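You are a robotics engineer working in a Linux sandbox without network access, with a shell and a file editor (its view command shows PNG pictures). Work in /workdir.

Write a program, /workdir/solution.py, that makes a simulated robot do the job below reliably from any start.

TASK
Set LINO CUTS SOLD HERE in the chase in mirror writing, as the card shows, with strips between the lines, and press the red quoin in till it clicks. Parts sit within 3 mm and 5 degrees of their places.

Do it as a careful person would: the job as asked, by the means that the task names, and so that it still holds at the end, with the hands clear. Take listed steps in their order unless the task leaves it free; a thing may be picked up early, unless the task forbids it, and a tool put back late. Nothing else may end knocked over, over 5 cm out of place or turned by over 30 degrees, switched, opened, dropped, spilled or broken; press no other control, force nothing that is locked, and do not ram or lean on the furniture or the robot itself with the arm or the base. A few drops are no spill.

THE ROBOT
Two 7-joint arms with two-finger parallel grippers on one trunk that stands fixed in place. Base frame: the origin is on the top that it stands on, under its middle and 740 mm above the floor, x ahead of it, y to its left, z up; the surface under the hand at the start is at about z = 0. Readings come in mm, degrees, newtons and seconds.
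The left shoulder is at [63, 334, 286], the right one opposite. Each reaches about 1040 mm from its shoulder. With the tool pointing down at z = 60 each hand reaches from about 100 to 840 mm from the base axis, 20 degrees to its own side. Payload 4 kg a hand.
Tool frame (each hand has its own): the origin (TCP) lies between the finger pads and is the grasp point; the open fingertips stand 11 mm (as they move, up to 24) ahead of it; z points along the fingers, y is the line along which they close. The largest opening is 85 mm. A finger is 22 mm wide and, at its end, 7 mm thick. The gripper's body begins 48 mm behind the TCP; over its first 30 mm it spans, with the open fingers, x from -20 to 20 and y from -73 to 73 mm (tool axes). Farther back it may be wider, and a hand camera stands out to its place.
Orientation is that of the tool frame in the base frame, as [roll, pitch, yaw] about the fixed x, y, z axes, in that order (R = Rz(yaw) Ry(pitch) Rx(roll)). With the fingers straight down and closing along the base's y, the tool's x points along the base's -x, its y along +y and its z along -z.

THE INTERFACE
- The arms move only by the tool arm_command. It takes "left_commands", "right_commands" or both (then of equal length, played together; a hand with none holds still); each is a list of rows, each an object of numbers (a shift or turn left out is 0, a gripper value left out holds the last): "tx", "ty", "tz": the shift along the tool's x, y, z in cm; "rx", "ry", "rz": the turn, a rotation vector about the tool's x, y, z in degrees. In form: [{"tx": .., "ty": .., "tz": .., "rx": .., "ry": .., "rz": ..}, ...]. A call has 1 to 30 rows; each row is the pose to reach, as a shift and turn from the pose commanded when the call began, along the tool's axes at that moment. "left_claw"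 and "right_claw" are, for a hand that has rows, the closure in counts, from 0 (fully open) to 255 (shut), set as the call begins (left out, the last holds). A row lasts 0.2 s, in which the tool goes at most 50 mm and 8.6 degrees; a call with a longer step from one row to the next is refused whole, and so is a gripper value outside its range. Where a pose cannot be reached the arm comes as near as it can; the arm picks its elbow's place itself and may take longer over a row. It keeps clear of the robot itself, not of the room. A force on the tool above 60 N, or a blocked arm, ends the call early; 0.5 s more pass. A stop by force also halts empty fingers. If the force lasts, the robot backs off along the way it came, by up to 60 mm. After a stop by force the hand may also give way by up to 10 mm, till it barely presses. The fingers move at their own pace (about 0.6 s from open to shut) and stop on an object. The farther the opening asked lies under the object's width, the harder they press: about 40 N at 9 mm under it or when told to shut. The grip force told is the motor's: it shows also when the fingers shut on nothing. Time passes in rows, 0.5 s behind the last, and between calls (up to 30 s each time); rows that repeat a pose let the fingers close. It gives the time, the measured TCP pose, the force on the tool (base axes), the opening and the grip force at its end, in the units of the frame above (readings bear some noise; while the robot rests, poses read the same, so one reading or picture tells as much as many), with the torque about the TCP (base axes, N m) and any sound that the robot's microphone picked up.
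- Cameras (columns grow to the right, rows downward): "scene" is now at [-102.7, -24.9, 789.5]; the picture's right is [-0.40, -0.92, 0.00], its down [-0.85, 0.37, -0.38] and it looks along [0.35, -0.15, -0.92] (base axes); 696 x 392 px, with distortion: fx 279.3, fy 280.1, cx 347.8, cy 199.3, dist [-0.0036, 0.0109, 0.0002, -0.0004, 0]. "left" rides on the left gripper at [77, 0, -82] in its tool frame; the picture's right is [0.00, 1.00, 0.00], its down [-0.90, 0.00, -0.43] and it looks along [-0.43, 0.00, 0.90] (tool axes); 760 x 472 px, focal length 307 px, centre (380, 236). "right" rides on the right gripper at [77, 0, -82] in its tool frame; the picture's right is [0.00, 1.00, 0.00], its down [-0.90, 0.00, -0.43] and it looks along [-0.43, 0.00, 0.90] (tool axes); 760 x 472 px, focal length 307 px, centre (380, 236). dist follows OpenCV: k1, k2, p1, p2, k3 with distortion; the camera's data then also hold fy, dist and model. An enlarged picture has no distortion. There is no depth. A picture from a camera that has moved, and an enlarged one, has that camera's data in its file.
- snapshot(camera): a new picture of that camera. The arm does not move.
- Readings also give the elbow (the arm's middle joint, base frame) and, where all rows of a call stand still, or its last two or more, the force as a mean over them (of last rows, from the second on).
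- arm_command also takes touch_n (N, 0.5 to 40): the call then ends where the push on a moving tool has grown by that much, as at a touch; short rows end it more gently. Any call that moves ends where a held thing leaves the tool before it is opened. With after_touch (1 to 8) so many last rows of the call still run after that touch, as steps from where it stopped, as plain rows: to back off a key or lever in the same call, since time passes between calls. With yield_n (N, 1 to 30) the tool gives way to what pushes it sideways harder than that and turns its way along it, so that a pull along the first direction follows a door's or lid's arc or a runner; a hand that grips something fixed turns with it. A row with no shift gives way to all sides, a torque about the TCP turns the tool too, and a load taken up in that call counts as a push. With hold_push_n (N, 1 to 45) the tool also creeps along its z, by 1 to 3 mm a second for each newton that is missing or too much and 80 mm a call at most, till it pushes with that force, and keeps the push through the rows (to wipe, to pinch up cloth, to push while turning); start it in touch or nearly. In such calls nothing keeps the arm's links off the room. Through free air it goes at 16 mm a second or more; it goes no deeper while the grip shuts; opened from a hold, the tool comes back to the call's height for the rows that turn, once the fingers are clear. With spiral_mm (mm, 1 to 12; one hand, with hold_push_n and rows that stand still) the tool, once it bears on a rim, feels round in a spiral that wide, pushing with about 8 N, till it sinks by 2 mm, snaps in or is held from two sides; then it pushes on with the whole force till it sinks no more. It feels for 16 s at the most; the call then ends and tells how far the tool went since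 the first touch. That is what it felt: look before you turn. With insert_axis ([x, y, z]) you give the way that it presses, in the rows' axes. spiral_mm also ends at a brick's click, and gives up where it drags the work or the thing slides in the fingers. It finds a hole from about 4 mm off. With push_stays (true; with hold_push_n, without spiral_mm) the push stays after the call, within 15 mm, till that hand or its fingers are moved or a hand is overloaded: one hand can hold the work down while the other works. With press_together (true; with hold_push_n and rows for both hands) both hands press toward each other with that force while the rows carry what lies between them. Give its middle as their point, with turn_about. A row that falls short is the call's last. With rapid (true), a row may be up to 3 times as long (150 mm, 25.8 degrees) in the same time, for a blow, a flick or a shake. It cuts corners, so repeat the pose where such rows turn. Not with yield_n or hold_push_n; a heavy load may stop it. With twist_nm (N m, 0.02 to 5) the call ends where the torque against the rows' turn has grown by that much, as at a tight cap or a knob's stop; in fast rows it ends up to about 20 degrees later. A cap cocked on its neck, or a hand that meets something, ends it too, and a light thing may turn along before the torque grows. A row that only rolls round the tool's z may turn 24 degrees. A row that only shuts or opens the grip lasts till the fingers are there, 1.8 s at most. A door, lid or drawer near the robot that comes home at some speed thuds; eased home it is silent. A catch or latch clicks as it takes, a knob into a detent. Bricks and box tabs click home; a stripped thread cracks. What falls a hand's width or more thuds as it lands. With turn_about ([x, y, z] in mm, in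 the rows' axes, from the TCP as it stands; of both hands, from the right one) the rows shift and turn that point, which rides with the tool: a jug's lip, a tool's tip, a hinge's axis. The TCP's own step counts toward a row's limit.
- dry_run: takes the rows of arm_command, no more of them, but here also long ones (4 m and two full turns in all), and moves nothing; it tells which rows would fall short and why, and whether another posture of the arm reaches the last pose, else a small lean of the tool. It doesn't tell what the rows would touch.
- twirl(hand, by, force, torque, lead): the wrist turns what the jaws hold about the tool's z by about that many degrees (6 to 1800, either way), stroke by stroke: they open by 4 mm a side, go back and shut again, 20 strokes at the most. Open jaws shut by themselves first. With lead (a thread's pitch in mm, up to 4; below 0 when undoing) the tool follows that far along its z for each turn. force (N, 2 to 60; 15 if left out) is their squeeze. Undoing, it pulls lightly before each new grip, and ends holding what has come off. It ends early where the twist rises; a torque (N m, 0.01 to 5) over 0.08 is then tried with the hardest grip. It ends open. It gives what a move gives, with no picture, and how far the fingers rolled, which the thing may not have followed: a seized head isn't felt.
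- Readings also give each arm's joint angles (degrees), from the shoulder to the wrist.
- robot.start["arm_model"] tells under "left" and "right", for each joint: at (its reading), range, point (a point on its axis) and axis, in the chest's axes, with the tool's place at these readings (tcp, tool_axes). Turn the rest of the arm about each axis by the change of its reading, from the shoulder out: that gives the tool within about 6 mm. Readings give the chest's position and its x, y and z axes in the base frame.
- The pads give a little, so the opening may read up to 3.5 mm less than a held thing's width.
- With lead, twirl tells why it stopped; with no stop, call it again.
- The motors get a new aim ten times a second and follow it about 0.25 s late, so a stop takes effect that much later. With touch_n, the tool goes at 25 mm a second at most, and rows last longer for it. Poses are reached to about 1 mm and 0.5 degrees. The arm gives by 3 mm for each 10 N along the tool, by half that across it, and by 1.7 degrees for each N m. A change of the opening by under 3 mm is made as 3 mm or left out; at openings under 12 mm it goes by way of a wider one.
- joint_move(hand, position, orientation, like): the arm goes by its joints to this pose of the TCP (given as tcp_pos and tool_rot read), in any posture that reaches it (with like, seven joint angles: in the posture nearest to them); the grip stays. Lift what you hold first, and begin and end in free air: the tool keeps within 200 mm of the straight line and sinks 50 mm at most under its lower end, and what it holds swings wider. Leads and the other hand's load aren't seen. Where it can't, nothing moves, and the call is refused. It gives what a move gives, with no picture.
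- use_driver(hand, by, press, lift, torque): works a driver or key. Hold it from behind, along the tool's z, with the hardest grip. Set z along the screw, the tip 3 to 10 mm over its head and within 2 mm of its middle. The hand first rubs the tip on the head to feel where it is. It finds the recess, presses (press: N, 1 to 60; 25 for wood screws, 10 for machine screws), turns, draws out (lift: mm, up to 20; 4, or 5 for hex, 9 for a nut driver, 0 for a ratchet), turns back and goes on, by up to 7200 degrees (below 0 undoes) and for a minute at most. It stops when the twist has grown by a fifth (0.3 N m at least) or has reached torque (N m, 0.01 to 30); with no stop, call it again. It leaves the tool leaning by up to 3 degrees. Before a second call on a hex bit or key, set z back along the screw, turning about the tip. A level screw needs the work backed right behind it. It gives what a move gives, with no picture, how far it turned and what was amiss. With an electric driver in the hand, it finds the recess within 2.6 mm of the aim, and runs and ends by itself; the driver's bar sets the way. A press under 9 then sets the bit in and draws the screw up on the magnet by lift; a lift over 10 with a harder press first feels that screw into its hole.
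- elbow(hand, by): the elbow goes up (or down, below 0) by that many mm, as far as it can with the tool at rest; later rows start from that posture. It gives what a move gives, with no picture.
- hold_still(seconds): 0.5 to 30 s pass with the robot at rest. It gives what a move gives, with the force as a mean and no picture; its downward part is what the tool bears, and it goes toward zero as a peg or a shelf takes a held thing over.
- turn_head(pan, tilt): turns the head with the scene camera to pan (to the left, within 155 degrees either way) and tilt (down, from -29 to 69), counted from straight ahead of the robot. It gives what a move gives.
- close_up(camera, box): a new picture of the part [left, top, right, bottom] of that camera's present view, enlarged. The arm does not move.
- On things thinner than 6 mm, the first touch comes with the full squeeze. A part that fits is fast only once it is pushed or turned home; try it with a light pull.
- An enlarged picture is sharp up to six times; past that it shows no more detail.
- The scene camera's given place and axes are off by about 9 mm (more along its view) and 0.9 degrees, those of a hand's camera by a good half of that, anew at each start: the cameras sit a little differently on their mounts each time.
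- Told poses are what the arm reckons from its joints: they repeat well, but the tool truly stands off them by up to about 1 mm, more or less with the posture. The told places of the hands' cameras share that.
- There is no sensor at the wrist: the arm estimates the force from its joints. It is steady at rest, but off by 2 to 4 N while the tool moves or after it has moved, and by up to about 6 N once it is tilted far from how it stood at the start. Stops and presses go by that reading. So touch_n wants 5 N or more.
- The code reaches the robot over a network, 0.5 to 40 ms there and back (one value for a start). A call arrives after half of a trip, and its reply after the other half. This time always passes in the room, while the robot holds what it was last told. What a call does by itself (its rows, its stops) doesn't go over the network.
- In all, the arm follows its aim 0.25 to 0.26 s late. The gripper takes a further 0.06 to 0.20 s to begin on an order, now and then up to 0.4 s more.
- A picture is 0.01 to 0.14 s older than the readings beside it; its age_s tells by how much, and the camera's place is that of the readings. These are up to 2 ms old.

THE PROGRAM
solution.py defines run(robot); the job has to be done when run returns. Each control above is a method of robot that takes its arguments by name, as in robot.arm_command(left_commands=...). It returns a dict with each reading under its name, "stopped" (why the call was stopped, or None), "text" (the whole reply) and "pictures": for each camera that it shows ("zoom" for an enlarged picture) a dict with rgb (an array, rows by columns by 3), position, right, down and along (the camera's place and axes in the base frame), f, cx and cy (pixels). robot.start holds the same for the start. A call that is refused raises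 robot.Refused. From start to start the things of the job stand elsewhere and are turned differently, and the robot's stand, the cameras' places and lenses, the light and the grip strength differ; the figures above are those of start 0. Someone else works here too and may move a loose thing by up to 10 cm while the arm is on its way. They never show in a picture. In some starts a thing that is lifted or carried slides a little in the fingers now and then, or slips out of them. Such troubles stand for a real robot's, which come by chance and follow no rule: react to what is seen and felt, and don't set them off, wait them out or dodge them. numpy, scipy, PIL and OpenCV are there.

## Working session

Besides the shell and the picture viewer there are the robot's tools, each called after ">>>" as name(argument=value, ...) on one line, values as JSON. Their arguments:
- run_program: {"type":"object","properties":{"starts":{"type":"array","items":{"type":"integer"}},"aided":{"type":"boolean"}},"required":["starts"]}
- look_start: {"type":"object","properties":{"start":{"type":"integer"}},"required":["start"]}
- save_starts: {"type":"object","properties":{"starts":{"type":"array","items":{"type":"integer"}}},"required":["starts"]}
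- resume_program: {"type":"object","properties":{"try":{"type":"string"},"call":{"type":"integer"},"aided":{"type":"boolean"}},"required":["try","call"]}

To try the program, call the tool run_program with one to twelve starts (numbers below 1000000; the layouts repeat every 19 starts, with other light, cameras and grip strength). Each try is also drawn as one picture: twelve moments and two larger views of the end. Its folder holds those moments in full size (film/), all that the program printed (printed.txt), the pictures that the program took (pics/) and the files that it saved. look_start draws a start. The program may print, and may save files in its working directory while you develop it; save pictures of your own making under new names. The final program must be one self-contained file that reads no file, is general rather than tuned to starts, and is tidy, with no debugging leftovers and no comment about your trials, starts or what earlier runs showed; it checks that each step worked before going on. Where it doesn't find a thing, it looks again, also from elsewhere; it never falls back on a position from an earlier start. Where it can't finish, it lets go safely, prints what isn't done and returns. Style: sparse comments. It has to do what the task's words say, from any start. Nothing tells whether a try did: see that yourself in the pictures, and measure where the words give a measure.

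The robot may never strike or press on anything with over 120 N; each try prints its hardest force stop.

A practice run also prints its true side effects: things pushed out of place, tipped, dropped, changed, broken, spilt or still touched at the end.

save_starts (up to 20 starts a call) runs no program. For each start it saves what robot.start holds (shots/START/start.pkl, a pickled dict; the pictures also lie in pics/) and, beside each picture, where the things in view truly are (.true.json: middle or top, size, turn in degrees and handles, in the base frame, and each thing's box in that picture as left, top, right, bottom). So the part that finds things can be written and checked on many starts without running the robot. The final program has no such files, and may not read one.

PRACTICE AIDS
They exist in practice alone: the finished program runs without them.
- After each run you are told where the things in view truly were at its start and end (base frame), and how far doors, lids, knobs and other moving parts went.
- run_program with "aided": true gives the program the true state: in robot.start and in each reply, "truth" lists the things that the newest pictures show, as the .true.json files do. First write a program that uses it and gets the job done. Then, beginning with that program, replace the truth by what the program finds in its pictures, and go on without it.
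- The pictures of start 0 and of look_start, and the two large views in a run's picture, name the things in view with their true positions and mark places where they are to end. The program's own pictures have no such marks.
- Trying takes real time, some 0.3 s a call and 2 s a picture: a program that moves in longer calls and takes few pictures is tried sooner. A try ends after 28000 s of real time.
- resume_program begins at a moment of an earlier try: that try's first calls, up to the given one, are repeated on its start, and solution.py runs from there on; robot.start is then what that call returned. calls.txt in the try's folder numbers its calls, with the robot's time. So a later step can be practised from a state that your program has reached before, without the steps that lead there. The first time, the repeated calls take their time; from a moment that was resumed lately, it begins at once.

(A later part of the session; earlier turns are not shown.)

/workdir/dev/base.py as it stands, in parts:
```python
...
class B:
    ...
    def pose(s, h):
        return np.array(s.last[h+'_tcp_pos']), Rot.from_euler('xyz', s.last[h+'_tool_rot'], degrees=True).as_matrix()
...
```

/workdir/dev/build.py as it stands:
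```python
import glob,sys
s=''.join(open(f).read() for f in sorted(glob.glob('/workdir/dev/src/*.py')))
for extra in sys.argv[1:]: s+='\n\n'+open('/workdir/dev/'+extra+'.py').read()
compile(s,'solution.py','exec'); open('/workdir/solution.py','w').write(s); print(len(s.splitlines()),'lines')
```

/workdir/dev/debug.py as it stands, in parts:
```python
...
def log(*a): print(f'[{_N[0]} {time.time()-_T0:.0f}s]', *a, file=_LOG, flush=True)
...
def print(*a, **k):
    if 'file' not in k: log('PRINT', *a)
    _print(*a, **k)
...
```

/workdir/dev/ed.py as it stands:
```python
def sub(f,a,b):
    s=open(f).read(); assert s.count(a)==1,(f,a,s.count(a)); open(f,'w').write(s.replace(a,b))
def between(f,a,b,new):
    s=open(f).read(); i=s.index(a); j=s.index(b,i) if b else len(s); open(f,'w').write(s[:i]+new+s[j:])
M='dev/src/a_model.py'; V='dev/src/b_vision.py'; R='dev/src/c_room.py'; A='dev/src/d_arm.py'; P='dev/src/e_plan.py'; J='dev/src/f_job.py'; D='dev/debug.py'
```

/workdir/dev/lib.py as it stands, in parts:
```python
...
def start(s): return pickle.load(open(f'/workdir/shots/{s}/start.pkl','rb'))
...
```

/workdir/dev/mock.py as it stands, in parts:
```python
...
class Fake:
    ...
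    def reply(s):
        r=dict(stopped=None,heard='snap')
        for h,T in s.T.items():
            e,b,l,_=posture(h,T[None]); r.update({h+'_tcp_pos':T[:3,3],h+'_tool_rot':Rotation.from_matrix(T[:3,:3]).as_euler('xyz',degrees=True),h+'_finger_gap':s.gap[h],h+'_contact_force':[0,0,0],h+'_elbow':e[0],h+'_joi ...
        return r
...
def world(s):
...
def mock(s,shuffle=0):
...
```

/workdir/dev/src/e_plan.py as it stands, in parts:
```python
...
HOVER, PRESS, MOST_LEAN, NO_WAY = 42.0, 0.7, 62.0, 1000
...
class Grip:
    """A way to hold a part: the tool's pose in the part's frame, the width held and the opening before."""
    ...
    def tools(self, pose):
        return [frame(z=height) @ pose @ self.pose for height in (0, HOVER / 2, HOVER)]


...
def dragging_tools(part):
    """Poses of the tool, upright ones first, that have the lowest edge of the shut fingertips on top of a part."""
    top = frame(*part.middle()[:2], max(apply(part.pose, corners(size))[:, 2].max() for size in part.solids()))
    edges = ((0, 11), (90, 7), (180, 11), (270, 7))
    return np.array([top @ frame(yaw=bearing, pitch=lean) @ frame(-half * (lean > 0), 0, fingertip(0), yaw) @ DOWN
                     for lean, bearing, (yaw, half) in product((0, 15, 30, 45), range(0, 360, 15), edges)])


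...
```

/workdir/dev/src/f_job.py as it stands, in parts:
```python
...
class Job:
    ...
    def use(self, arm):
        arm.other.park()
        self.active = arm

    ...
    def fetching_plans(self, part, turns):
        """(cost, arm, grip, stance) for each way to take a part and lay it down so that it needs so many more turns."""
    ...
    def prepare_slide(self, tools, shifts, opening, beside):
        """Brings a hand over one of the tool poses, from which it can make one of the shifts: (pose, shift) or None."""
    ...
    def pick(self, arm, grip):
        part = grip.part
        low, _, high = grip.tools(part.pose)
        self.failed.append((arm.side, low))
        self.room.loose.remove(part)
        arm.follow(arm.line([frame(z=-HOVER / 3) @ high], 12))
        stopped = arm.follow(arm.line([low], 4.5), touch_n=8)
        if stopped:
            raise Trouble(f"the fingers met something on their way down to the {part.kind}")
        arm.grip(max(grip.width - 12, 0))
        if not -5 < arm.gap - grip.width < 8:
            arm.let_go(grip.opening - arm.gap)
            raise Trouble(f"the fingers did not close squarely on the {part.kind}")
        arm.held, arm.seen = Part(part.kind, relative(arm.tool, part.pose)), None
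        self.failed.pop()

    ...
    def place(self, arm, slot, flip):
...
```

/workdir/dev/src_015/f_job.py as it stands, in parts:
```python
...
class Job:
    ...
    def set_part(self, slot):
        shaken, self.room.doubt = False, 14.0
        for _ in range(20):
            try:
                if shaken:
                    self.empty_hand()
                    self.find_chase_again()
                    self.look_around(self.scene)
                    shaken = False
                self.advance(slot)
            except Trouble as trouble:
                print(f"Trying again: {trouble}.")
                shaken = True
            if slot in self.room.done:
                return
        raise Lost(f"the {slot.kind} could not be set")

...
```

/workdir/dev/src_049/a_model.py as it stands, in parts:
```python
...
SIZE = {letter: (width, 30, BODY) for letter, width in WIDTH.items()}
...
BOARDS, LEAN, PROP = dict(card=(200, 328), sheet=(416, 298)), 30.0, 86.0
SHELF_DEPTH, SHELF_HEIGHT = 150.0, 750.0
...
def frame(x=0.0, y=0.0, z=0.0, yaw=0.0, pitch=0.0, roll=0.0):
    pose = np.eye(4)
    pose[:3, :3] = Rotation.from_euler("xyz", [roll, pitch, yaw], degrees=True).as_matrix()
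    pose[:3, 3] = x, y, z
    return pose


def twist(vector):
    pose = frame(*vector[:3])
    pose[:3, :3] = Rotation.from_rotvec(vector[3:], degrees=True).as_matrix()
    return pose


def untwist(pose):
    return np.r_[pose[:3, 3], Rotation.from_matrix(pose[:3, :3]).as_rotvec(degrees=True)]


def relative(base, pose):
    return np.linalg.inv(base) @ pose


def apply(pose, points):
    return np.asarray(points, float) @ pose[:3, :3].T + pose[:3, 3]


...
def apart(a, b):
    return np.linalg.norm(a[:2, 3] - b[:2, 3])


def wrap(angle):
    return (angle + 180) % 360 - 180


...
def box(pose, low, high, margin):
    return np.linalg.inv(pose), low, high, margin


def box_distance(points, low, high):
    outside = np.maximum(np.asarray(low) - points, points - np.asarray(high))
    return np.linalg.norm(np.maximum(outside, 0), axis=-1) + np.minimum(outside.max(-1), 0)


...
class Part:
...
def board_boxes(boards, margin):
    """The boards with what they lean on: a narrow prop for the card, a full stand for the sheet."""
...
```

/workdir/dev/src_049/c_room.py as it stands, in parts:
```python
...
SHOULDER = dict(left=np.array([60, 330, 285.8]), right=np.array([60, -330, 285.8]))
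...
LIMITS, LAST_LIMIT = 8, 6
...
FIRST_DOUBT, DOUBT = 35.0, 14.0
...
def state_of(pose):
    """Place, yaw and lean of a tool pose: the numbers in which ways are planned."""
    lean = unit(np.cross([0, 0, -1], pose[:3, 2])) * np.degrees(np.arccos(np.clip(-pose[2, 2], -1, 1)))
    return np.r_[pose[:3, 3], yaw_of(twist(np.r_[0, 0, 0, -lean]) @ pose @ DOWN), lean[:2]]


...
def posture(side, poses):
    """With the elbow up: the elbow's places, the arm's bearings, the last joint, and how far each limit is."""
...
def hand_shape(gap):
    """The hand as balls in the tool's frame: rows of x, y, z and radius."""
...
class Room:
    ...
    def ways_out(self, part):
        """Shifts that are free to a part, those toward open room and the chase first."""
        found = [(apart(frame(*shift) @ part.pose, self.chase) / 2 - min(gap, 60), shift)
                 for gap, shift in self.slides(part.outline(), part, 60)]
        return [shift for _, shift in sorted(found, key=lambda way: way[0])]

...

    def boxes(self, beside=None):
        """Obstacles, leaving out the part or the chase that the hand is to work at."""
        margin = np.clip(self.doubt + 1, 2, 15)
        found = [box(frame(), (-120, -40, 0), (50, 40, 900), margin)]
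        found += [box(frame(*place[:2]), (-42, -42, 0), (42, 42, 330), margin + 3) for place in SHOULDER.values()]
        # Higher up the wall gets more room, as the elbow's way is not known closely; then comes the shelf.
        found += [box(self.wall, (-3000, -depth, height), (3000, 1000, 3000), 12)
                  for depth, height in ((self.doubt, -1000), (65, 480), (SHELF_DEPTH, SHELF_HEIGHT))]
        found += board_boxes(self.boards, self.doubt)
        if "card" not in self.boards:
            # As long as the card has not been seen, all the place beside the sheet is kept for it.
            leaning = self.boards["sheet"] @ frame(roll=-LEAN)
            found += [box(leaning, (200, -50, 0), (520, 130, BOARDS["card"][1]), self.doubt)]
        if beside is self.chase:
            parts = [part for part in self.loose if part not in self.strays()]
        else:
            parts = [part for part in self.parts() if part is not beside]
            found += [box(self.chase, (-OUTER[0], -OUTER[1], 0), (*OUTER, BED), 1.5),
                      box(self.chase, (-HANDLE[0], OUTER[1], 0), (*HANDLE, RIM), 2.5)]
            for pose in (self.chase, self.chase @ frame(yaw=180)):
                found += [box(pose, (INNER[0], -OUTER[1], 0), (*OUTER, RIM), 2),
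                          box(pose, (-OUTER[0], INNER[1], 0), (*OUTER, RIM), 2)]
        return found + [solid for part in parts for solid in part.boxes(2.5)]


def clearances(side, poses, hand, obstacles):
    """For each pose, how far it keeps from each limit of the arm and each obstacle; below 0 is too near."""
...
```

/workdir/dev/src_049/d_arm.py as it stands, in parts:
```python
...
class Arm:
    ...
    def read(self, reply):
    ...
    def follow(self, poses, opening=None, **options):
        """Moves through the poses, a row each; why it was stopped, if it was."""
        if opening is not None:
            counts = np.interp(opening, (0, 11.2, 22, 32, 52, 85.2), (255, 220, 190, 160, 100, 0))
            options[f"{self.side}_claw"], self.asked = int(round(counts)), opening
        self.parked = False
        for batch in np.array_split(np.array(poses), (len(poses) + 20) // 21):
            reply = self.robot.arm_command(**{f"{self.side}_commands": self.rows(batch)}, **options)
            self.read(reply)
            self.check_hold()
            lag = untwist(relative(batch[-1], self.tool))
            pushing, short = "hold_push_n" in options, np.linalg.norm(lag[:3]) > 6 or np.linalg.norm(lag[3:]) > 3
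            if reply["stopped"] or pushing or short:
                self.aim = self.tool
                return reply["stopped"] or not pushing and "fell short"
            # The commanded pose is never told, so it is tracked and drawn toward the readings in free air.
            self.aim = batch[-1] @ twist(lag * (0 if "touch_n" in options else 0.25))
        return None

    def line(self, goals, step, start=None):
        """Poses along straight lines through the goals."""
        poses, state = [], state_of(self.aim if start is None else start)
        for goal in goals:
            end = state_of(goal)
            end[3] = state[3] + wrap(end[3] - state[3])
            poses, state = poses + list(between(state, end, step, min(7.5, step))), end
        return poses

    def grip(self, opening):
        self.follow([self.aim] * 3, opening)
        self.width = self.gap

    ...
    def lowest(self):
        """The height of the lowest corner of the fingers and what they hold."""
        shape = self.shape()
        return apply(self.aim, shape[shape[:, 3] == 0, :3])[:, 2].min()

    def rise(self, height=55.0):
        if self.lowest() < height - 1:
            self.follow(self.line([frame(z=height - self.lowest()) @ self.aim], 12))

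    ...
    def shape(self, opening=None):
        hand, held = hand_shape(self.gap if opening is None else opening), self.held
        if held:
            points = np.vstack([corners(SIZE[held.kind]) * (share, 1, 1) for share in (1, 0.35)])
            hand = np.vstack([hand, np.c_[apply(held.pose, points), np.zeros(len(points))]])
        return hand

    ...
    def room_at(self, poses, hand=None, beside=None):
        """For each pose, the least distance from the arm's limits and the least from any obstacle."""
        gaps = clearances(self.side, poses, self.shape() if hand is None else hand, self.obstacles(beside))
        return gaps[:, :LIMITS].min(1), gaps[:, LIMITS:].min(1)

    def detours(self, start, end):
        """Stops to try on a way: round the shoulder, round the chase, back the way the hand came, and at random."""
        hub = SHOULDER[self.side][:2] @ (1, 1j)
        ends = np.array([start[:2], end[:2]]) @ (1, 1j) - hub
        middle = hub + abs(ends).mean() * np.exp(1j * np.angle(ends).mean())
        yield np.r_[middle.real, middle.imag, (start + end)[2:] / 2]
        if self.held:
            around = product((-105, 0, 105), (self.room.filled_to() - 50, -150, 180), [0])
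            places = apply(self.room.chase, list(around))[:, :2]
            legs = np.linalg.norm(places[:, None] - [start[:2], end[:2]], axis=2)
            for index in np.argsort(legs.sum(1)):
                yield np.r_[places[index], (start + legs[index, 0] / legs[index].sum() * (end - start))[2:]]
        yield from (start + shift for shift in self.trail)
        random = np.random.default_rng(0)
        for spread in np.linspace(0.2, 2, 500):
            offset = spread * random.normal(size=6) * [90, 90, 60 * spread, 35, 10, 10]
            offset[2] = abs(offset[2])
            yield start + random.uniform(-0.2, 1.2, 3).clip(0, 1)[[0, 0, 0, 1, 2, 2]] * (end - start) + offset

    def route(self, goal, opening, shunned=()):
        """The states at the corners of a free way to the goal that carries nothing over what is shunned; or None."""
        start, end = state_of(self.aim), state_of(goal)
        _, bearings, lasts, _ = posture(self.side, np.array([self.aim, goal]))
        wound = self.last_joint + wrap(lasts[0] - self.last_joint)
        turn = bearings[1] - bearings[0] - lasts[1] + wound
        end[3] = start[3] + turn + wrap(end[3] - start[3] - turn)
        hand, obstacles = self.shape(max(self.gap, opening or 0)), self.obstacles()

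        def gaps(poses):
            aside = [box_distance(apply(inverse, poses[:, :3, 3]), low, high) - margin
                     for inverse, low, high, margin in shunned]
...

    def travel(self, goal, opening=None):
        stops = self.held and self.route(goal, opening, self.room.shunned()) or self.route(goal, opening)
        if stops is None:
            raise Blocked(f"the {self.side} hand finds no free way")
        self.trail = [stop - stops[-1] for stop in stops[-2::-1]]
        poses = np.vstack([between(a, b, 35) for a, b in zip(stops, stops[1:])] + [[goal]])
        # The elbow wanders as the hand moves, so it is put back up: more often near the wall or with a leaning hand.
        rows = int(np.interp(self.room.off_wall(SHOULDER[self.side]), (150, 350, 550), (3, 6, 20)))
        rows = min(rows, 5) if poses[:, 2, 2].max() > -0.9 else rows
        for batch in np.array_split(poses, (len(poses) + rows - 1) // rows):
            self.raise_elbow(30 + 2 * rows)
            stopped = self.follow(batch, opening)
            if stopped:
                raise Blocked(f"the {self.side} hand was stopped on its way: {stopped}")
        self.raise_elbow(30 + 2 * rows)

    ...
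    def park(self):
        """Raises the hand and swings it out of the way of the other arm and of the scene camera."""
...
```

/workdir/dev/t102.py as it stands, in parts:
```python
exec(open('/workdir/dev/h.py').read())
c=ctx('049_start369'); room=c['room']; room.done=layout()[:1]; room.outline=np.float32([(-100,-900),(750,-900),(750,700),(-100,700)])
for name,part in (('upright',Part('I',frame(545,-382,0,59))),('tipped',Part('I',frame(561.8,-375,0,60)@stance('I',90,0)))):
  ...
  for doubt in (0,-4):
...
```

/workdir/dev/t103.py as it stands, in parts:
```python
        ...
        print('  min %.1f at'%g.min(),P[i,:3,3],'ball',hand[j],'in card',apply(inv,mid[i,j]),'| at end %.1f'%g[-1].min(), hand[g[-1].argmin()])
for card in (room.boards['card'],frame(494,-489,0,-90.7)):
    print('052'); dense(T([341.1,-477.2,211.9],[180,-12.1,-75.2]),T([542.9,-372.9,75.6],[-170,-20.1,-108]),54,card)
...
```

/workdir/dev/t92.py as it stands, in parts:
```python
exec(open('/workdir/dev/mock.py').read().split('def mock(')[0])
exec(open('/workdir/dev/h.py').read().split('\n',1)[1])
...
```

```bash
cd /workdir && cat dev/mock.py; grep -n "doubt" dev/src/*.py | cut -c1-170
```

```text
# kinematic mock: checks that planning gets through every layout
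exec(open('/workdir/dev/lib.py').read())
import os
class Fake:
    def __init__(s,st):
        s.start=st; s.Refused=KeyError; s.T={h:frame(*st[h+'_tcp_pos'],*st[h+'_tool_rot'][::-1]) for h in('left','right')}; s.gap=dict(left=85.,right=85.); s.rows=0; s.calls=0; s.hold=None; s.len=s.high=s.top=0; s.carry=lambda h:False
    def reply(s):
        r=dict(stopped=None,heard='snap')
        for h,T in s.T.items():
            e,b,l,_=posture(h,T[None]); r.update({h+'_tcp_pos':T[:3,3],h+'_tool_rot':Rotation.from_matrix(T[:3,:3]).as_euler('xyz',degrees=True),h+'_finger_gap':s.gap[h],h+'_contact_force':[0,0,0],h+'_elbow':e[0],h+'_joint angles':[0]*6+[l[0]*(1 if h=='left' else -1)]})
        return r
    def arm_command(s,**k):
        h='left' if 'left_commands' in k else 'right'; rows=k[h+'_commands']; s.rows+=len(rows); s.calls+=1
        prev=np.eye(4)
        for r in rows:
            P=twist(np.array([r[x] for x in('tx','ty','tz','rx','ry','rz')])*[10,10,10,1,1,1]); d=untwist(relative(prev,P)); prev=P
            if np.linalg.norm(d[:3])>50 or np.linalg.norm(d[3:])>8.6: print('   TOO LONG',d)
        if s.carry(h):
            pts=[s.T[h][:3,3]]+[(s.T[h]@twist(np.array([r[x] for x in('tx','ty','tz','rx','ry','rz')])*[10,10,10,1,1,1]))[:3,3] for r in rows]; pts=np.array(pts)
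            s.len+=np.linalg.norm(np.diff(pts,axis=0),axis=1).sum(); s.high+=(pts[1:,2]>150).sum(); s.top=max(s.top,pts[:,2].max())
        s.T[h]=s.T[h]@P
        if h+'_claw' in k: s.gap[h]=max(np.interp(-k[h+'_claw'],-np.array((255,220,190,160,100,0)),(0,11.2,22,32,52,85.2)),s.hold or 0)
        return s.reply()
    def elbow(s,**k): return s.reply()
    def turn_head(s,**k): return s.reply()
def parts_of(s):
    d=start(s); P=[Part(k,p) for k,p in truth(s) if k in SIZE]; Q=[]
    for p in P:
        if all(apart(p.pose,q.pose)>10 for q in Q): Q.append(p)
    for h in('left','right'):
        p=d['pictures'][h]; g=white_balance(p['rgb'])
        if g is None: continue
        v=View(p,np.zeros(6),g); v.hide_fingers(frame(*d[h+'_tcp_pos'],*d[h+'_tool_rot'][::-1]),85)
        for n,q in spots(v,(np.array([-200,-850]),np.array([1100,850])),frame(5000)):
            x=identify(v,kinds_of(n),q)
            if x and all(apart(x.pose,q.pose)>20 for q in Q): Q.append(x)
    return Q
def world(s):
    f=f'/workdir/dev/world{s}.pkl'
    if not os.path.exists(f):
        d=start(s); p=d['pictures']['scene']; B={}; v=View(p,np.zeros(6),white_balance(p['rgb']),room_of(B))
        for n in BOARDS:
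            b,sc=find_board(v,n)
            if sc>.45: B[n]=b
        pickle.dump((B,find_wall(v,B),table_outline(v),[(p.kind,p.pose) for p in parts_of(s)]),open(f,'wb'))
    return pickle.load(open(f,'rb'))
QUOIN=pickle.load(open('/workdir/dev/quoins.pkl','rb')) if os.path.exists('/workdir/dev/quoins.pkl') else {}
class Blind:
    def unscreened(s,p): return np.ones(1,bool)
def hook(job,slot): pass
def mock(s,shuffle=0):
    B,W,O,parts=world(s); rob=Fake(start(s)); rob.start=dict(rob.start,**rob.reply()); job=Job(rob); room=job.room; rob.carry=lambda h: getattr(job,h).held is not None; room.boards,room.wall,room.outline=B,W,O
    room.chase=[x for k,x in truth(s) if k=='chase'][0]; room.chase=room.chase@frame(yaw=90)@frame(y=-16.3) if False else room.chase@frame(y=-16.3)
    rng=np.random.default_rng(shuffle)
    if shuffle: parts=[(k,p@frame(yaw=rng.uniform(0,360)*(k in WIDTH))) for k,p in parts]
    if s in QUOIN: parts=[p for p in parts if p[0]!='quoin']+[('quoin',frame(*QUOIN[s],0,rng.uniform(0,360)) if s!=17 else frame(770,178,0,3))]
    if shuffle%2 or s in QUOIN and s!=17: parts=[(k,p@stance(k,roll=90) if k=='quoin' else p) for k,p in parts]
    if shuffle>=10: parts=[(k,p@stances(k)[rng.integers(len(stances(k)))] if k!='quoin' and rng.random()<.3 else p) for k,p in parts]
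    log=[]; t=time.time()
    for a in job.arms: b=a.tool; a.get_clear(); a.at_rest=a.bulk(); log.append(f'{(a.tool[:3,3]-b[:3,3]).round()}')
    for a in job.arms: a.park(); log.append(f'park{state_of(a.tool)[:4].round()}')
    if 'card' not in B: B['card']=frame(*{2:(842,190),9:(847,191),12:(806,182),17:(838,195)}[s])
    for a in job.arms:
        if room.off_wall(SHOULDER[a.side])>250:
            job.use(a); off=room.chase[:3,3]-SHOULDER[a.side]; out=np.degrees(np.arctan2(off[1],off[0]))
            n=sum(a.face(room.chase[:3,3],dd,out+tt) for tt,dd in ((50, 260), (120, 190), (180, 310), (240, 190), (310, 240))); a.calibrated=n>=3; log.append(f'cal{n}')
    job.clear_hands(); room.doubt=14.; room.loose=[Part(k,p) for k,p in parts]
    job.missing=lambda: []; job.refresh=lambda v: list(room.loose); job.misplaced=lambda a,s:[]; job.see_chase=lambda v,s: room.chase; job.look_around=lambda c:None; job.find_chase_again=lambda:None
    for a in job.arms: a.camera.look=lambda:Blind(); a.see_held=lambda:None
    def tm(view):
        x,y=np.meshgrid(np.arange(-200,201)*5.+400,np.arange(-240,241)*5.); pts=np.dstack([x,y,0*x]); bare=np.zeros(x.shape,np.uint8)
        px=lambda p: np.round((np.asarray(p)[:,:2]-(-600,-1200))/5).astype(np.int32)
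        cv2.fillConvexPoly(bare,px(O),1)
        rect=lambda P,a,b,c,d: cv2.fillConvexPoly(bare,px(apply(P,[(a,c,0),(b,c,0),(b,d,0),(a,d,0)])),0)
        rect(room.chase,-68,68,-112,142); rect(frame(),-400,90,-60,60)
        for h in SHOULDER.values(): rect(frame(*h[:2]),-150,120,-70,70)
        for n,b in B.items(): rect(b,-BOARDS[n][0]/2,BOARDS[n][0]/2,0,400)
        for p in room.loose: rect(p.pose,-SIZE[p.kind][0]/2,SIZE[p.kind][0]/2,-15,15)
        return bare,pts
    globals()['table_map']=tm; job.scene.look=lambda:None
    pick=job.pick
    def pk(a,g):
        rob.hold=g.width; pick(a,g); rob.hold=None; lean=np.linalg.norm(state_of(a.tool)[4:]); log.append(a.side[0].lower()+g.part.kind[0]+(f'/{lean:.0f}' if lean>1 else ''))
    job.pick=pk
    globals()['print']=lambda *a: log.append('<'+' '.join(map(str,a))+'>')
    job.take_stock=job.empty_hand; job.survey=lambda p: (setattr(p,"sure",True),log.append("survey"))
    for slot in job.slots:
        if not any(p.kind==slot.kind for p in room.loose): room.done.append(slot); log.append('-'); continue
        job.remaining=lambda: [x for x in job.slots[job.slots.index(slot):] if x not in room.done]
        try:
            room.doubt=14.
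            for _ in range(12):
                if slot not in room.done:
                    try: job.advance(slot)
                    except Trouble as e: log.append(f'<{e}>'); job.empty_hand()
            if slot not in room.done: raise Lost('loop')
        except Lost as e: log.append(f'!!!{e} {[p.pose[:2,3].round() for p in room.loose if p.kind==slot.kind]}'); room.done.append(slot); hook(job,slot); room.loose=[p for p in room.loose if p not in [p for p in room.loose if p.kind==slot.kind][:1]]; job.left.held=job.right.held=None
    del globals()['print']
    print(s,' '.join(log),f'| len {rob.len:.0f} high {rob.high} top {rob.top:.0f} rows {rob.rows} calls {rob.calls} cpu {time.time()-t:.0f}',flush=True)
if __name__=='__main__':
    for a in sys.argv[1:]:
        s,_,sh=a.partition(':')
        try: mock(int(s),int(sh or 0))
        except Trouble as e: globals().pop('print',0); print(s,'TROUBLE',e)
dev/src/c_room.py:76:        self.boards, self.loose, self.done, self.doubt, self.locked = {}, [], [], FIRST_DOUBT, False
dev/src/c_room.py:144:        margin = np.clip(self.doubt + 1, 2, 15)
dev/src/c_room.py:149:                  for depth, height in ((self.doubt, -1000), (65, 480), (SHELF_DEPTH, SHELF_HEIGHT))]
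dev/src/c_room.py:150:        found += board_boxes(self.boards, self.doubt)
dev/src/c_room.py:154:            found += [box(leaning, (200, -50, 0), (520, 130, BOARDS["card"][1]), self.doubt)]
dev/src/f_job.py:152:        closes, doubtful = [], []
dev/src/f_job.py:165:            doubtful.append((name, point, close))
dev/src/f_job.py:167:        for name, point, close in doubtful:
dev/src/f_job.py:215:                doubted = [part for part in self.surplus() if part.distance(left[0]) < 110]
dev/src/f_job.py:216:                self.room.loose = [part for part in self.room.loose if part not in doubted]
dev/src/f_job.py:224:        self.room.loose, self.vain, self.room.doubt = [], [], DOUBT
dev/src/f_job.py:265:        keen, plans = self.room.doubt < DOUBT, []
dev/src/f_job.py:371:        if room.doubt < DOUBT and self.shift_chase():
dev/src/f_job.py:372:            room.doubt = DOUBT
dev/src/f_job.py:373:        elif room.doubt > 1:
dev/src/f_job.py:374:            room.doubt -= 4.5
dev/src/f_job.py:390:        if room.doubt > 0:
dev/src/f_job.py:391:            room.doubt -= 4.5
dev/src/f_job.py:393:            room.doubt = DOUBT
dev/src/f_job.py:633:                    self.room.doubt = DOUBT if tries[slot] == 1 else self.room.doubt
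```

```bash
cd /workdir && cat > /tmp/e4.py <<'EOF'
exec(open('/workdir/dev/ed.py').read())
between(R,'    def boxes(self, beside=None):','        if beside is self.chase:','''    def fixtures(self, doubt):
        """The robot's stand, the wall and the boards as obstacles, with this much room around them."""
        margin = np.clip(doubt + 1, 2, 15)
        found = [box(frame(), (-120, -40, 0), (50, 40, 900), margin)]
        found += [box(frame(*place[:2]), (-42, -42, 0), (42, 42, 330), margin + 3) for place in SHOULDER.values()]
        # Higher up the wall gets more room, as the elbow's way is not known closely; then comes the shelf.
        found += [box(self.wall, (-3000, -depth, height), (3000, 1000, 3000), 12)
                  for depth, height in ((doubt, -1000), (65, 480), (SHELF_DEPTH, SHELF_HEIGHT))]
        if "card" not in self.boards:
            # As long as the card has not been seen, all the place beside the sheet is kept for it.
            leaning = self.boards["sheet"] @ frame(roll=-LEAN)
            found += [box(leaning, (200, -50, 0), (520, 130, BOARDS["card"][1]), doubt)]
        return found + board_boxes(self.boards, doubt)

    def boxes(self, beside=None):
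        """All obstacles, leaving out the part or the chase that the hand is to work at."""
        found = self.fixtures(self.doubt)
''')
sub(A,'''        if opening is not None:
            counts =''','''        if not options and self.squeeze([self.aim, *poses], self.shape(opening)).max() > 4:
            options["touch_n"] = 12
        if opening is not None:
            counts =''')
sub(A,'''    def detours(self, start, end):''','''    def squeeze(self, poses, hand):
        """For each pose, how much of the usual room to the fixtures it gives up, where that is allowed at all."""
        if self.room.doubt >= DOUBT:
            return np.zeros(len(poses))
        return np.maximum(-clearances(self.side, poses, hand, self.room.fixtures(DOUBT))[:, LIMITS:-1].min(1), 0)

    def detours(self, start, end):''')
between(A,'        start, end = state_of(self.aim), state_of(goal)\n        _, bearings','    def travel(self, goal','''        ends, start, end = np.array([self.aim, goal]), state_of(self.aim), state_of(goal)
        _, bearings, lasts, _ = posture(self.side, ends)
        wound = self.last_joint + wrap(lasts[0] - self.last_joint)
        turn = bearings[1] - bearings[0] - lasts[1] + wound
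        end[3] = start[3] + turn + wrap(end[3] - start[3] - turn)
        hand, obstacles = self.shape(max(self.gap, opening or 0)), self.obstacles()

        def gaps(poses):
            aside = [box_distance(apply(inverse, poses[:, :3, 3]), low, high) - margin
                     for inverse, low, high, margin in shunned]
            return np.column_stack([clearances(self.side, poses, hand, obstacles), *aside])

        allowed, tight = np.minimum(gaps(ends).min(0), 0) - 1, self.squeeze(ends, hand)
        if abs(wound) > 180:
            # The last joint has to unwind through the range that it otherwise keeps out of.
            allowed[LAST_LIMIT] = -np.inf

        def roomy(poses):
            """Room that is given up at an end has to come back on the way from it."""
            away = np.linalg.norm(poses[:, None, :3, 3] - ends[:, :3, 3], axis=2)
            return (self.squeeze(poses, hand) <= np.maximum(tight - away / 5, 0).max(1) + 1).all()

        def free(a, b):
            return (gaps(between(a, b, 22)) >= allowed).all() and roomy(between(a, b, 6 if tight.any() else 22))

        def extend(ways, stop):
            nearest = sorted(ways[1:], key=lambda way: np.linalg.norm(way[-1] - stop))[:2]
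            return next((way + [stop] for way in ways[:1] + nearest if free(way[-1], stop)), None)

        def tightened(way):
            """Draws the stops of a high way down and in, so that what is carried cannot fall far."""
            for _, index, axes in product(range(4), range(1, len(way) - 1), (1, np.eye(6)[2])):
                before, stop, after = way[index - 1:index + 2]
                if stop[2] > max(start[2], end[2]) + 15:
                    nearer = (stop + share * axes * ((before + after) / 2 - stop) for share in (0.7, 0.4, 0.15))
                    way[index] = next((new for new in nearer if free(before, new) and free(new, after)), stop)
            return way

        if free(start, end):
            return [start, end]
        trees = [[start]], [[end]]
        for stop in self.detours(start, end):
            if free(stop, stop):
                ways = [extend(tree, stop) for tree in trees]
                if all(ways):
                    way = ways[0] + ways[1][-2::-1]
                    return tightened(way) if self.held else way
                for tree, way in zip(trees, ways):
                    tree += [way] if way else []
        return None

''')
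EOF
python3 /tmp/e4.py; awk 'length>120' dev/src/*.py
cat > dev/t104.py <<'EOF'
exec(open('/workdir/dev/mock.py').read().split("if __name__")[0])
B,W,O,parts=world(8); rob=Fake(start(8)); rob.start=dict(rob.start,**rob.reply()); job=Job(rob); room=job.room
room.wall,room.outline,room.chase=W,O,frame(284,-137.8,0,-88.6); room.done=job.slots[:1]
room.loose=[Part(k,p) for k,p in parts if apart(p,frame(499,-328))>20 and apart(p,frame(443,-297))>20]; I=[p for p in room.loose if p.kind=='I'][0]
for card in ((490,-490,0,-91),(494,-489,0,-90.7),(498,-491,0,-90.5)):
    room.boards=dict(sheet=frame(499,-63,0,-97),card=frame(*card)); room.doubt=DOUBT
    for a in job.arms: a.calibrated=True; a.parked=False; a.park()
    room.doubt=-4; P=job.fetching_plans(I,0); out=[]
    for cost,arm,g,_ in P: out.append((DOUBT-arm.squeeze(g.tools(I.pose),hand_shape(g.opening)).max(),cost,arm.side,g.opening,state_of(I.pose@g.pose).round().tolist()))
    print(card,len(P)); 
    for o in sorted(out,key=lambda o:-o[0])[:4]+sorted(out,key=lambda o:o[1])[:2]: print('   %.1f %.0f'%o[:2],*o[2:])
EOF
python3 dev/t104.py
```

```text
(490, -490, 0, -91) 2
   -1.0 89 right 54 [543.0, -372.0, 34.0, 75.0, -22.0, -4.0]
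   -1.5 101 right 44 [543.0, -372.0, 33.0, 75.0, -22.0, -4.0]
   -1.0 89 right 54 [543.0, -372.0, 34.0, 75.0, -22.0, -4.0]
   -1.5 101 right 44 [543.0, -372.0, 33.0, 75.0, -22.0, -4.0]
(494, -489, 0, -90.7) 2
   1.8 89 right 54 [543.0, -372.0, 34.0, 75.0, -22.0, -4.0]
   1.7 100 right 44 [543.0, -372.0, 33.0, 75.0, -22.0, -4.0]
   1.8 89 right 54 [543.0, -372.0, 34.0, 75.0, -22.0, -4.0]
   1.7 100 right 44 [543.0, -372.0, 33.0, 75.0, -22.0, -4.0]
(498, -491, 0, -90.5) 2
   2.7 89 right 54 [543.0, -372.0, 34.0, 75.0, -22.0, -4.0]
   2.4 100 right 44 [543.0, -372.0, 33.0, 75.0, -22.0, -4.0]
   2.7 89 right 54 [543.0, -372.0, 34.0, 75.0, -22.0, -4.0]
   2.4 100 right 44 [543.0, -372.0, 33.0, 75.0, -22.0, -4.0]
```

```bash
cd /workdir && cat > dev/t105.py <<'EOF'
exec(open('/workdir/dev/t104.py').read().split("for card in")[0])
room.boards=dict(sheet=frame(499,-63,0,-97),card=frame(494,-489,0,-90.7)); room.doubt=DOUBT
for a in job.arms: a.calibrated=True; a.parked=False; a.park()
room.doubt=0; out=[]
length,depth,height=SIZE['I']; G=[];L=[]
for (yaw,width),skew,x,pitch,roll,spare,up in product([(0,depth),(180,depth),(90,length),(270,length)],(0,-14,14,-25,25),(0,),range(-60,61,10),(0,-10,10,-20,20),(7,),(0,3)):
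    low=11*abs(np.sin(np.radians(pitch)))+(width/2+spare+7)*abs(np.sin(np.radians(roll))); z=max(height-11+up,low+2)
    if z<height-4: G.append(Grip(I,frame(x,0,z,yaw+skew,pitch,roll),width,spare,0)); L.append((yaw,skew,pitch,roll,round(z)))
for a in job.arms:
    for g,l in zip(G,L):
        T=g.tools(I.pose); h=hand_shape(g.opening); r,m=a.room_at(T,h,I)
        if r.min()>0 and m.min()>-3: out.append(((DOUBT-a.squeeze(T,h)).min().round(1),(DOUBT-a.squeeze(T,h)).round(1),a.side,l,round(r.min()),round(m.min(),1)))
for o in sorted(out,key=lambda o:-o[0])[:14]: print(*o)
EOF
python3 dev/t105.py
```

```text
2.7 [3.8 2.7 4.1] left (0, 14, 20, -20, 16) 19 2.7
2.7 [3.8 2.7 4.1] left (0, 14, 20, -20, 16) 19 2.7
1.7 [1.7 3.6 1.9] right (0, 14, 20, -10, 11) 60 1.7
1.6 [2.3 3.4 1.6] right (0, 14, 20, -10, 12) 60 1.6
-1.9 [ 0.1 -1.9  2.7] left (0, 25, 20, -20, 16) 18 -1.9
-1.9 [ 0.1 -1.9  2.7] left (0, 25, 20, -20, 16) 18 -1.9
-2.0 [-2.   0.8 -1.4] left (0, 0, 20, -20, 16) 10 -2.0
-2.0 [-2.   0.8 -1.4] left (0, 0, 20, -20, 16) 10 -2.0
```

```bash
cd /workdir && cat > /tmp/e5.py <<'EOF'
exec(open('/workdir/dev/ed.py').read())
sub(A,'''        if not options and self.squeeze([self.aim, *poses], self.shape(opening)).max() > 4:
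            options["touch_n"] = 12
''','')
sub(A,'''    def line(self, goals, step, start=None):''','''    def glide(self, poses, opening=None):
        """Like follow, through free air; close to a fixture the hand goes slowly and stops at a touch."""
        tight = self.squeeze([self.aim, *poses], self.shape(opening)).max() > 4
        return self.follow(poses, opening, touch_n=12) if tight else self.follow(poses, opening)

    def line(self, goals, step, start=None):''')
sub(A,'self.follow(self.line([frame(z=height - self.lowest()) @ self.aim], 12))','self.glide(self.line([frame(z=height - self.lowest()) @ self.aim], 12))')
sub(A,'''        rows = min(rows, 5) if poses[:, 2, 2].max() > -0.9 else rows
''','''        rows = min(rows, 5) if poses[:, 2, 2].max() > -0.9 or self.squeeze(poses, self.shape(opening)).any() else rows
''')
sub(A,'stopped = self.follow(batch, opening)','stopped = self.glide(batch, opening)')
sub(J,'''        arm.follow(arm.line([frame(z=-HOVER / 3) @ high], 12))
        stopped = arm.follow(arm.line([low], 4.5), touch_n=8)
''','''        stopped = arm.glide(arm.line([frame(z=-HOVER / 3) @ high], 12)) or arm.follow(arm.line([low], 4.5), touch_n=8)
''')
EOF
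python3 /tmp/e5.py; awk 'length>120' dev/src/*.py
cat > dev/t106.py <<'EOF'
# dense true clearance of all rows in the mock, per layout, with the card mis-estimated
exec(open('/workdir/dev/mock.py').read().split("if __name__")[0])
_world=world; TRUE={}; WORST=[]; _ac=Fake.arm_command
def world(s):
    B,W,O,parts=_world(s); B=dict(B)
    if 'card' not in B: B['card']=frame(*{2:(842,190),9:(847,191),12:(806,182),17:(838,195)}[s])
    if s==8: B['card']=frame(494,-489,0,-90.7)
    TRUE['b']=board_boxes(B,0)+[box(W,(-3000,0,-1000),(3000,1000,3000),0)]
    B={k:frame(*(ERR.uniform(-4,4,2) if SEED else (0,0)))@v for k,v in B.items()}
    return B,W,O,parts
def ac(s,**k):
    h='left' if 'left_commands' in k else 'right'; a=s.T[h]; P=[]; prev=a; gap=s.gap[h]
    for r in k[h+'_commands']:
        T=a@twist(np.array([r[x] for x in('tx','ty','tz','rx','ry','rz')])*[10,10,10,1,1,1]); d=untwist(relative(prev,T)); P+=[prev@twist(d*f) for f in np.linspace(0,1,8)[1:]]; prev=T
    out=_ac(s,**k); g=clearances(h,P,hand_shape(s.gap[h]),TRUE['b'])[:,LIMITS:-1].min()
    if g<8 and s.calls>6: WORST.append(f"{g:.1f}{'g' if 'touch_n' in k else '!'}")
    return out
Fake.arm_command=ac
for a in sys.argv[1:]:
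    s,_,SEED=a.partition(':'); SEED=int(SEED or 0); ERR=np.random.default_rng(SEED); WORST.clear()
    try: mock(int(s))
    except Trouble as e: globals().pop('print',0); print(s,'TROUBLE',e)
    print('   near:',*WORST,flush=True)
EOF
export OMP_NUM_THREADS=1 OPENBLAS_NUM_THREADS=1; nproc
(python3 dev/t106.py 8:0 8:1 8:2 8:3 8:4 > /tmp/a.txt 2>&1 &  python3 dev/t106.py 8:5 8:6 8:7 8:8 8:9 > /tmp/b.txt 2>&1; wait); cat /tmp/a.txt /tmp/b.txt | sed -e 's/park\[[^]]*\]//g' -e 's/\[-\?0. -\?0. -\?0.\]//g' | cut -c1-400
```

```text
1
Traceback (most recent call last):
  File "/workdir/dev/t106.py", line 21, in <module>
    try: mock(int(s))
         ~~~~^^^^^^^^
  File "<string>", line 94, in mock
  File "/workdir/dev/src/f_job.py", line 567, in advance
    if self.lies_ready(parts[0], slot) and not (plans and slot.kind in WIDTH):
                       ~~~~~^^^
IndexError: list index out of range
Traceback (most recent call last):
  File "/workdir/dev/t106.py", line 21, in <module>
    try: mock(int(s))
         ~~~~^^^^^^^^
  File "<string>", line 94, in mock
  File "/workdir/dev/src/f_job.py", line 567, in advance
    if self.lies_ready(parts[0], slot) and not (plans and slot.kind in WIDTH):
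                       ~~~~~^^^
IndexError: list index out of range
```

```bash
cd /workdir && export OMP_NUM_THREADS=1 && sed -i 's/log=\[\]; t=time.time()/log=[]; t=time.time(); globals()["LOG"]=log/' dev/mock.py && cat >> /tmp/x.py <<'EOF'
EOF
sed -i "s/    except Trouble as e: globals().pop('print',0); print(s,'TROUBLE',e)/    except Exception as e: globals().pop('print',0); print(s,'TROUBLE',repr(e),*LOG)/" dev/t106.py && python3 dev/t106.py 8:0 | cut -c1-700
```

```text
8 TROUBLE IndexError('list index out of range') [0. 0. 0.] [0. 0. 0.] park[164. 716. 380. -15.] park[ 164. -716.  380.   15.] cal5 cal5 lL/10 lL rO/14
   near: -4.5g -3.7g -1.5g -3.7g
```

```bash
cd /workdir && cat > /tmp/e6.py <<'EOF'
exec(open('/workdir/dev/ed.py').read())
between(J,'    def prepare_slide(','''        if plan:
            arm, (tool, shift) = self.active, plan
            self.room.loose.remove(part)''','''    def prepare_slide(self, tools, shifts, opening, beside, spare=0):
        """Brings a hand over one of the tool poses, from which it can make one of the shifts: (pose, shift) or None."""
        arms, up = sorted(self.arms, key=lambda arm: apart(tools[0], frame(*SHOULDER[arm.side]))), frame(z=HOVER / 2)
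        for shift in shifts:
            stops = up, frame(), frame(*shift / 2), frame(*shift), frame(*shift[:2], HOVER)
            for arm in arms:
                gaps = np.min([arm.room_at(stop @ tools, hand_shape(opening), beside) for stop in stops], (0, 1))
                if gaps.max() > spare:
                    tool = tools[np.minimum(gaps, 12).argmax()]
                    self.use(arm)
                    arm.grip(opening)
                    arm.travel(up @ tool)
                    return tool, shift
        return None

    def drag(self, part):
        """Draws a part out of a tight place with the shut fingertips on its top; whether there is a way."""
        tools, shifts = dragging_tools(part), self.room.ways_out(part)
        plan = next(filter(None, (self.prepare_slide(tools, shifts, 0, part, spare) for spare in (9, 6, 3, 0))), None)
''')
EOF
python3 /tmp/e6.py; awk 'length>120' dev/src/*.py; export OMP_NUM_THREADS=1
sed -i "s/if s==8: B\['card'\]=frame(494,-489,0,-90.7)/if s==8: B['card']=frame(494,-489,0,-90.7); B['sheet']=frame(498,-63,0,-96.5)/" dev/t106.py
python3 - <<'EOF'
s=open('/workdir/dev/mock.py').read()
s=s.replace("    job.pick=pk\n","""    job.pick=pk
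    drag=job.drag
    def dg(p):
        ac=rob.arm_command
        def touchy(**k):
            r=ac(**k); r['stopped']='touch' if k.get('touch_n')==6 and ac.__self__.T[job.active.side][2,3]<50 else None; return r
        rob.arm_command=touchy; ways=room.ways_out(p); r=drag(p); del rob.arm_command
        if r: room.loose.append(Part(p.kind,frame(*ways[0])@p.pose)); log.append('DRAG')
        return r
    job.drag=dg
""").replace("for _ in range(12):","for _ in range(20):")
open('/workdir/dev/mock.py','w').write(s)
EOF
sed -i 's/for card in (room.boards/for card in (room.boards/' dev/t103.py; python3 dev/t102.py; python3 dev/t106.py 8:0 8:1 8:2 8:3 8:4 8:5 8:6 8:7 8:8 8:9 | sed -e 's/park\[[^]]*\]//g' -e 's/\[-\?0. -\?0. -\?0.\]//g' | cut -c1-400
```

```text
upright 0 [(np.float64(-1.5), 'left', [-52.0, 30.0], [538.0, -375.0, 48.0, 135.0, -32.0, -32.0]), (np.float64(-1.5), 'left', [-42.0, 42.0], [538.0, -375.0, 48.0, 135.0, -32.0, -32.0])]
upright -4 [(np.float64(2.5), 'left', [-52.0, 30.0], [538.0, -375.0, 48.0, 135.0, -32.0, -32.0]), (np.float64(2.5), 'left', [-42.0, 42.0], [538.0, -375.0, 48.0, 135.0, -32.0, -32.0])]
tipped 0 [(np.float64(3.6), 'right', [-52.0, 30.0], [552.0, -368.0, 38.0, 45.0, -32.0, -32.0]), (np.float64(3.6), 'right', [-42.0, 42.0], [552.0, -368.0, 38.0, 45.0, -32.0, -32.0])]
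tipped -4 [(np.float64(7.5), 'left', [-30.0, 52.0], [550.0, -370.0, 38.0, 60.0, -22.0, -39.0]), (np.float64(7.5), 'left', [60.0, 0.0], [550.0, -370.0, 38.0, 60.0, -22.0, -39.0])]
Still running in the background as job /tmp/bash_jobs.1000/6014e90db9f8 (pid 8559).
```

```bash
tail -n +5 /tmp/bash_jobs.1000/6014e90db9f8/stdout; cat /tmp/bash_jobs.1000/6014e90db9f8/stderr
```

```text
8     cal5 cal5 rL rO/10 rI/22 rI rN/10 rN rO ls lC lU rT/20 rT rS ls lS lO/40 lO - rD ls lH lE lR - lq/45 lq | len 10962 high 6 top 174 rows 2974 calls 371 cpu 65
   near: 7.5g 1.8g 1.8g 2.1g 2.1! 1.5g 1.9g
8     cal5 cal5 rL rO/10 rI/22 rI rN/10 rN rO ls lC lU rT/20 rT rS ls lS lO/40 lO - rD ls lH lE lR - lq/45 lq | len 11228 high 7 top 198 rows 2985 calls 377 cpu 67
   near: 7.5g 1.8g 1.8g 2.1g 2.1! 1.5g 1.9g
8     cal5 cal5 rL rO/10 rI/22 rI rN/10 rN rO ls lC lU rT/20 rT rS ls lS lO/40 lO - rD ls lH lE lR - lq/45 lq | len 11870 high 0 top 122 rows 3040 calls 374 cpu 66
   near: 1.8g 1.8g 2.1g 2.1! 1.5g 1.7g
8     cal5 cal5 rL rO/10 rI/22 rI rN/10 rN rO ls lC lU rT/20 rT rS ls lS lO/40 lO - rD ls lH lE lR - lq/45 lq | len 11581 high 0 top 122 rows 3024 calls 370 cpu 61
   near: 1.8g 1.8g 2.1g 2.1! 1.5g 2.9g
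8     cal5 cal5 rL rO/10 rI/22 rI rN/10 rN rO ls lC lU rT/20 rT rS ls lS lO/40 lO - rD ls lH lE lR - lq/45 lq | len 11910 high 6 top 174 rows 3033 calls 370 cpu 64
   near: 5.6g 1.8g 1.8g 2.1g 2.1! 1.5g 1.3g 1.5g 1.8g -0.1g
8     cal5 cal5 rL rO/10 rI/22 rI rN/10 rN rO ls lC lU rT/20 rT rS ls lS lO/40 lO - rD ls lH lE lR - lq/45 lq | len 11485 high 0 top 122 rows 3035 calls 378 cpu 61
   near: 7.5g 1.8g 1.8g 2.1g 2.1! 1.5g 1.9g
8     cal5 cal5 rL rO/10 rI/22 rI rN/10 rN rO ls lC lU rT/20 rT rS ls lS lO/40 lO - rD ls lH lE lR - lq/45 lq | len 10954 high 6 top 174 rows 2953 calls 370 cpu 56
   near: 7.5g 1.8g 1.8g 2.1g 2.1! 1.5g 1.9g
8     cal5 cal5 rL rO/10 rI/22 rI rN/10 rN rO ls lC lU rT/20 rT rS ls lS lO/40 lO - rD ls lH lE lR - lq/45 lq | len 11654 high 0 top 122 rows 3046 calls 376 cpu 62
   near: 5.6g 1.8g 1.8g 2.1g 2.1! 1.5g 1.7g
8     cal5 cal5 rL rO/10 rI/22 rI rN/10 rN rO ls lC lU rT/20 rT rS ls lS lO/40 lO - rD ls lH lE lR - lq/45 lq | len 11109 high 7 top 176 rows 2963 calls 369 cpu 66
   near: 7.5g 1.8g 1.8g 2.1g 2.1! 1.5g 1.7g
8     cal5 cal5 rL rO/10 rI/22 rI rN/10 rN rO ls lC lU rT/20 rT rS ls lS lO/40 lO - rD ls lH lE lR - lq/45 lq | len 11619 high 0 top 122 rows 3037 calls 375 cpu 61
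   near: 7.5! 1.8g 1.8g 2.1g 2.1! 1.5g 1.9g 7.5!
```

```bash
cd /workdir && python3 dev/build.py debug res369
```

```text
2194 lines
```

>>> resume_program(try="049_start369", call=157)

```text
start 369: the program ran to its end; ended at 425 s after 84 calls; force stops 0; side effects: none; picture: runs/053_start369/film.png
truly, at the start (base frame, mm): type chase middle [300.0, -138.0, 9.0], turned -88.0 degrees; letter i block middle [545.0, -381.0, 12.0], turned 59.0 degrees; letter n block middle [159.0, 141.0, 12.0], turned 72.0 degrees; letter o block middle [499.0, -328.0, 12.0], turned -75.0 degrees; spacing strip middle [414.0, 2.0, 6.0], turned -94.0 degrees; letter c block middle [140.0, 41.0, 12.0], turned 157.0 degrees; letter u block middle [357.0, -13.0, 12.0], turned 77.0 degrees; letter t block middle [189.0, -435.0, 12.0], turned 53.0 degrees; letter s block middle [334.0, 277.0, 12.0], turned -144.0 degrees; spacing strip middle [409.0, 138.0, 6.0], turned -80.0 degrees; letter s block middle [200.0, -254.0, 12.0], turned 92.0 degrees; letter o block middle [75.0, -232.0, 12.0], turned 12.0 degrees; letter l block middle [443.0, -297.0, 12.0], turned 91.0 degrees; letter d block middle [368.0, -371.0, 12.0], turned 24.0 degrees; spacing strip middle [260.0, -358.0, 6.0], turned -76.0 degrees; letter h block middle [313.0, -253.0, 12.0], turned 137.0 degrees
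truly, at the end (base frame, mm): type chase middle [300.0, -138.0, 9.0], turned -88.0 degrees; letter l block middle [136.0, -424.0, 12.0], turned -159.0 degrees; letter i block middle [365.0, -153.0, 18.0], turned -88.0 degrees; letter n block middle [159.0, 141.0, 12.0], turned 72.0 degrees; letter o block middle [225.0, -26.0, 12.0], turned 134.0 degrees; spacing strip middle [414.0, 2.0, 6.0], turned -94.0 degrees; letter c block middle [140.0, 41.0, 12.0], turned 157.0 degrees; letter u block middle [357.0, -13.0, 12.0], turned 77.0 degrees; letter t block middle [189.0, -435.0, 12.0], turned 53.0 degrees; letter s block middle [334.0, 277.0, 12.0], turned -144.0 degrees; spacing strip middle [409.0, 138.0, 6.0], turned -80.0 degrees; letter s block middle [200.0, -254.0, 12.0], turned 92.0 degrees; letter o block middle [75.0, -232.0, 12.0], turned 12.0 degrees; letter l block middle [366.0, -174.0, 18.0], turned -88.0 degrees; letter d block middle [368.0, -371.0, 12.0], turned 24.0 degrees; spacing strip middle [260.0, -358.0, 6.0], turned -76.0 degrees
Not done: enough. Not in place: N, O, strip, C, U, T, S, strip, S, O, L, D, strip, H, E, R, E, quoin.
calls 84, 131 s
```

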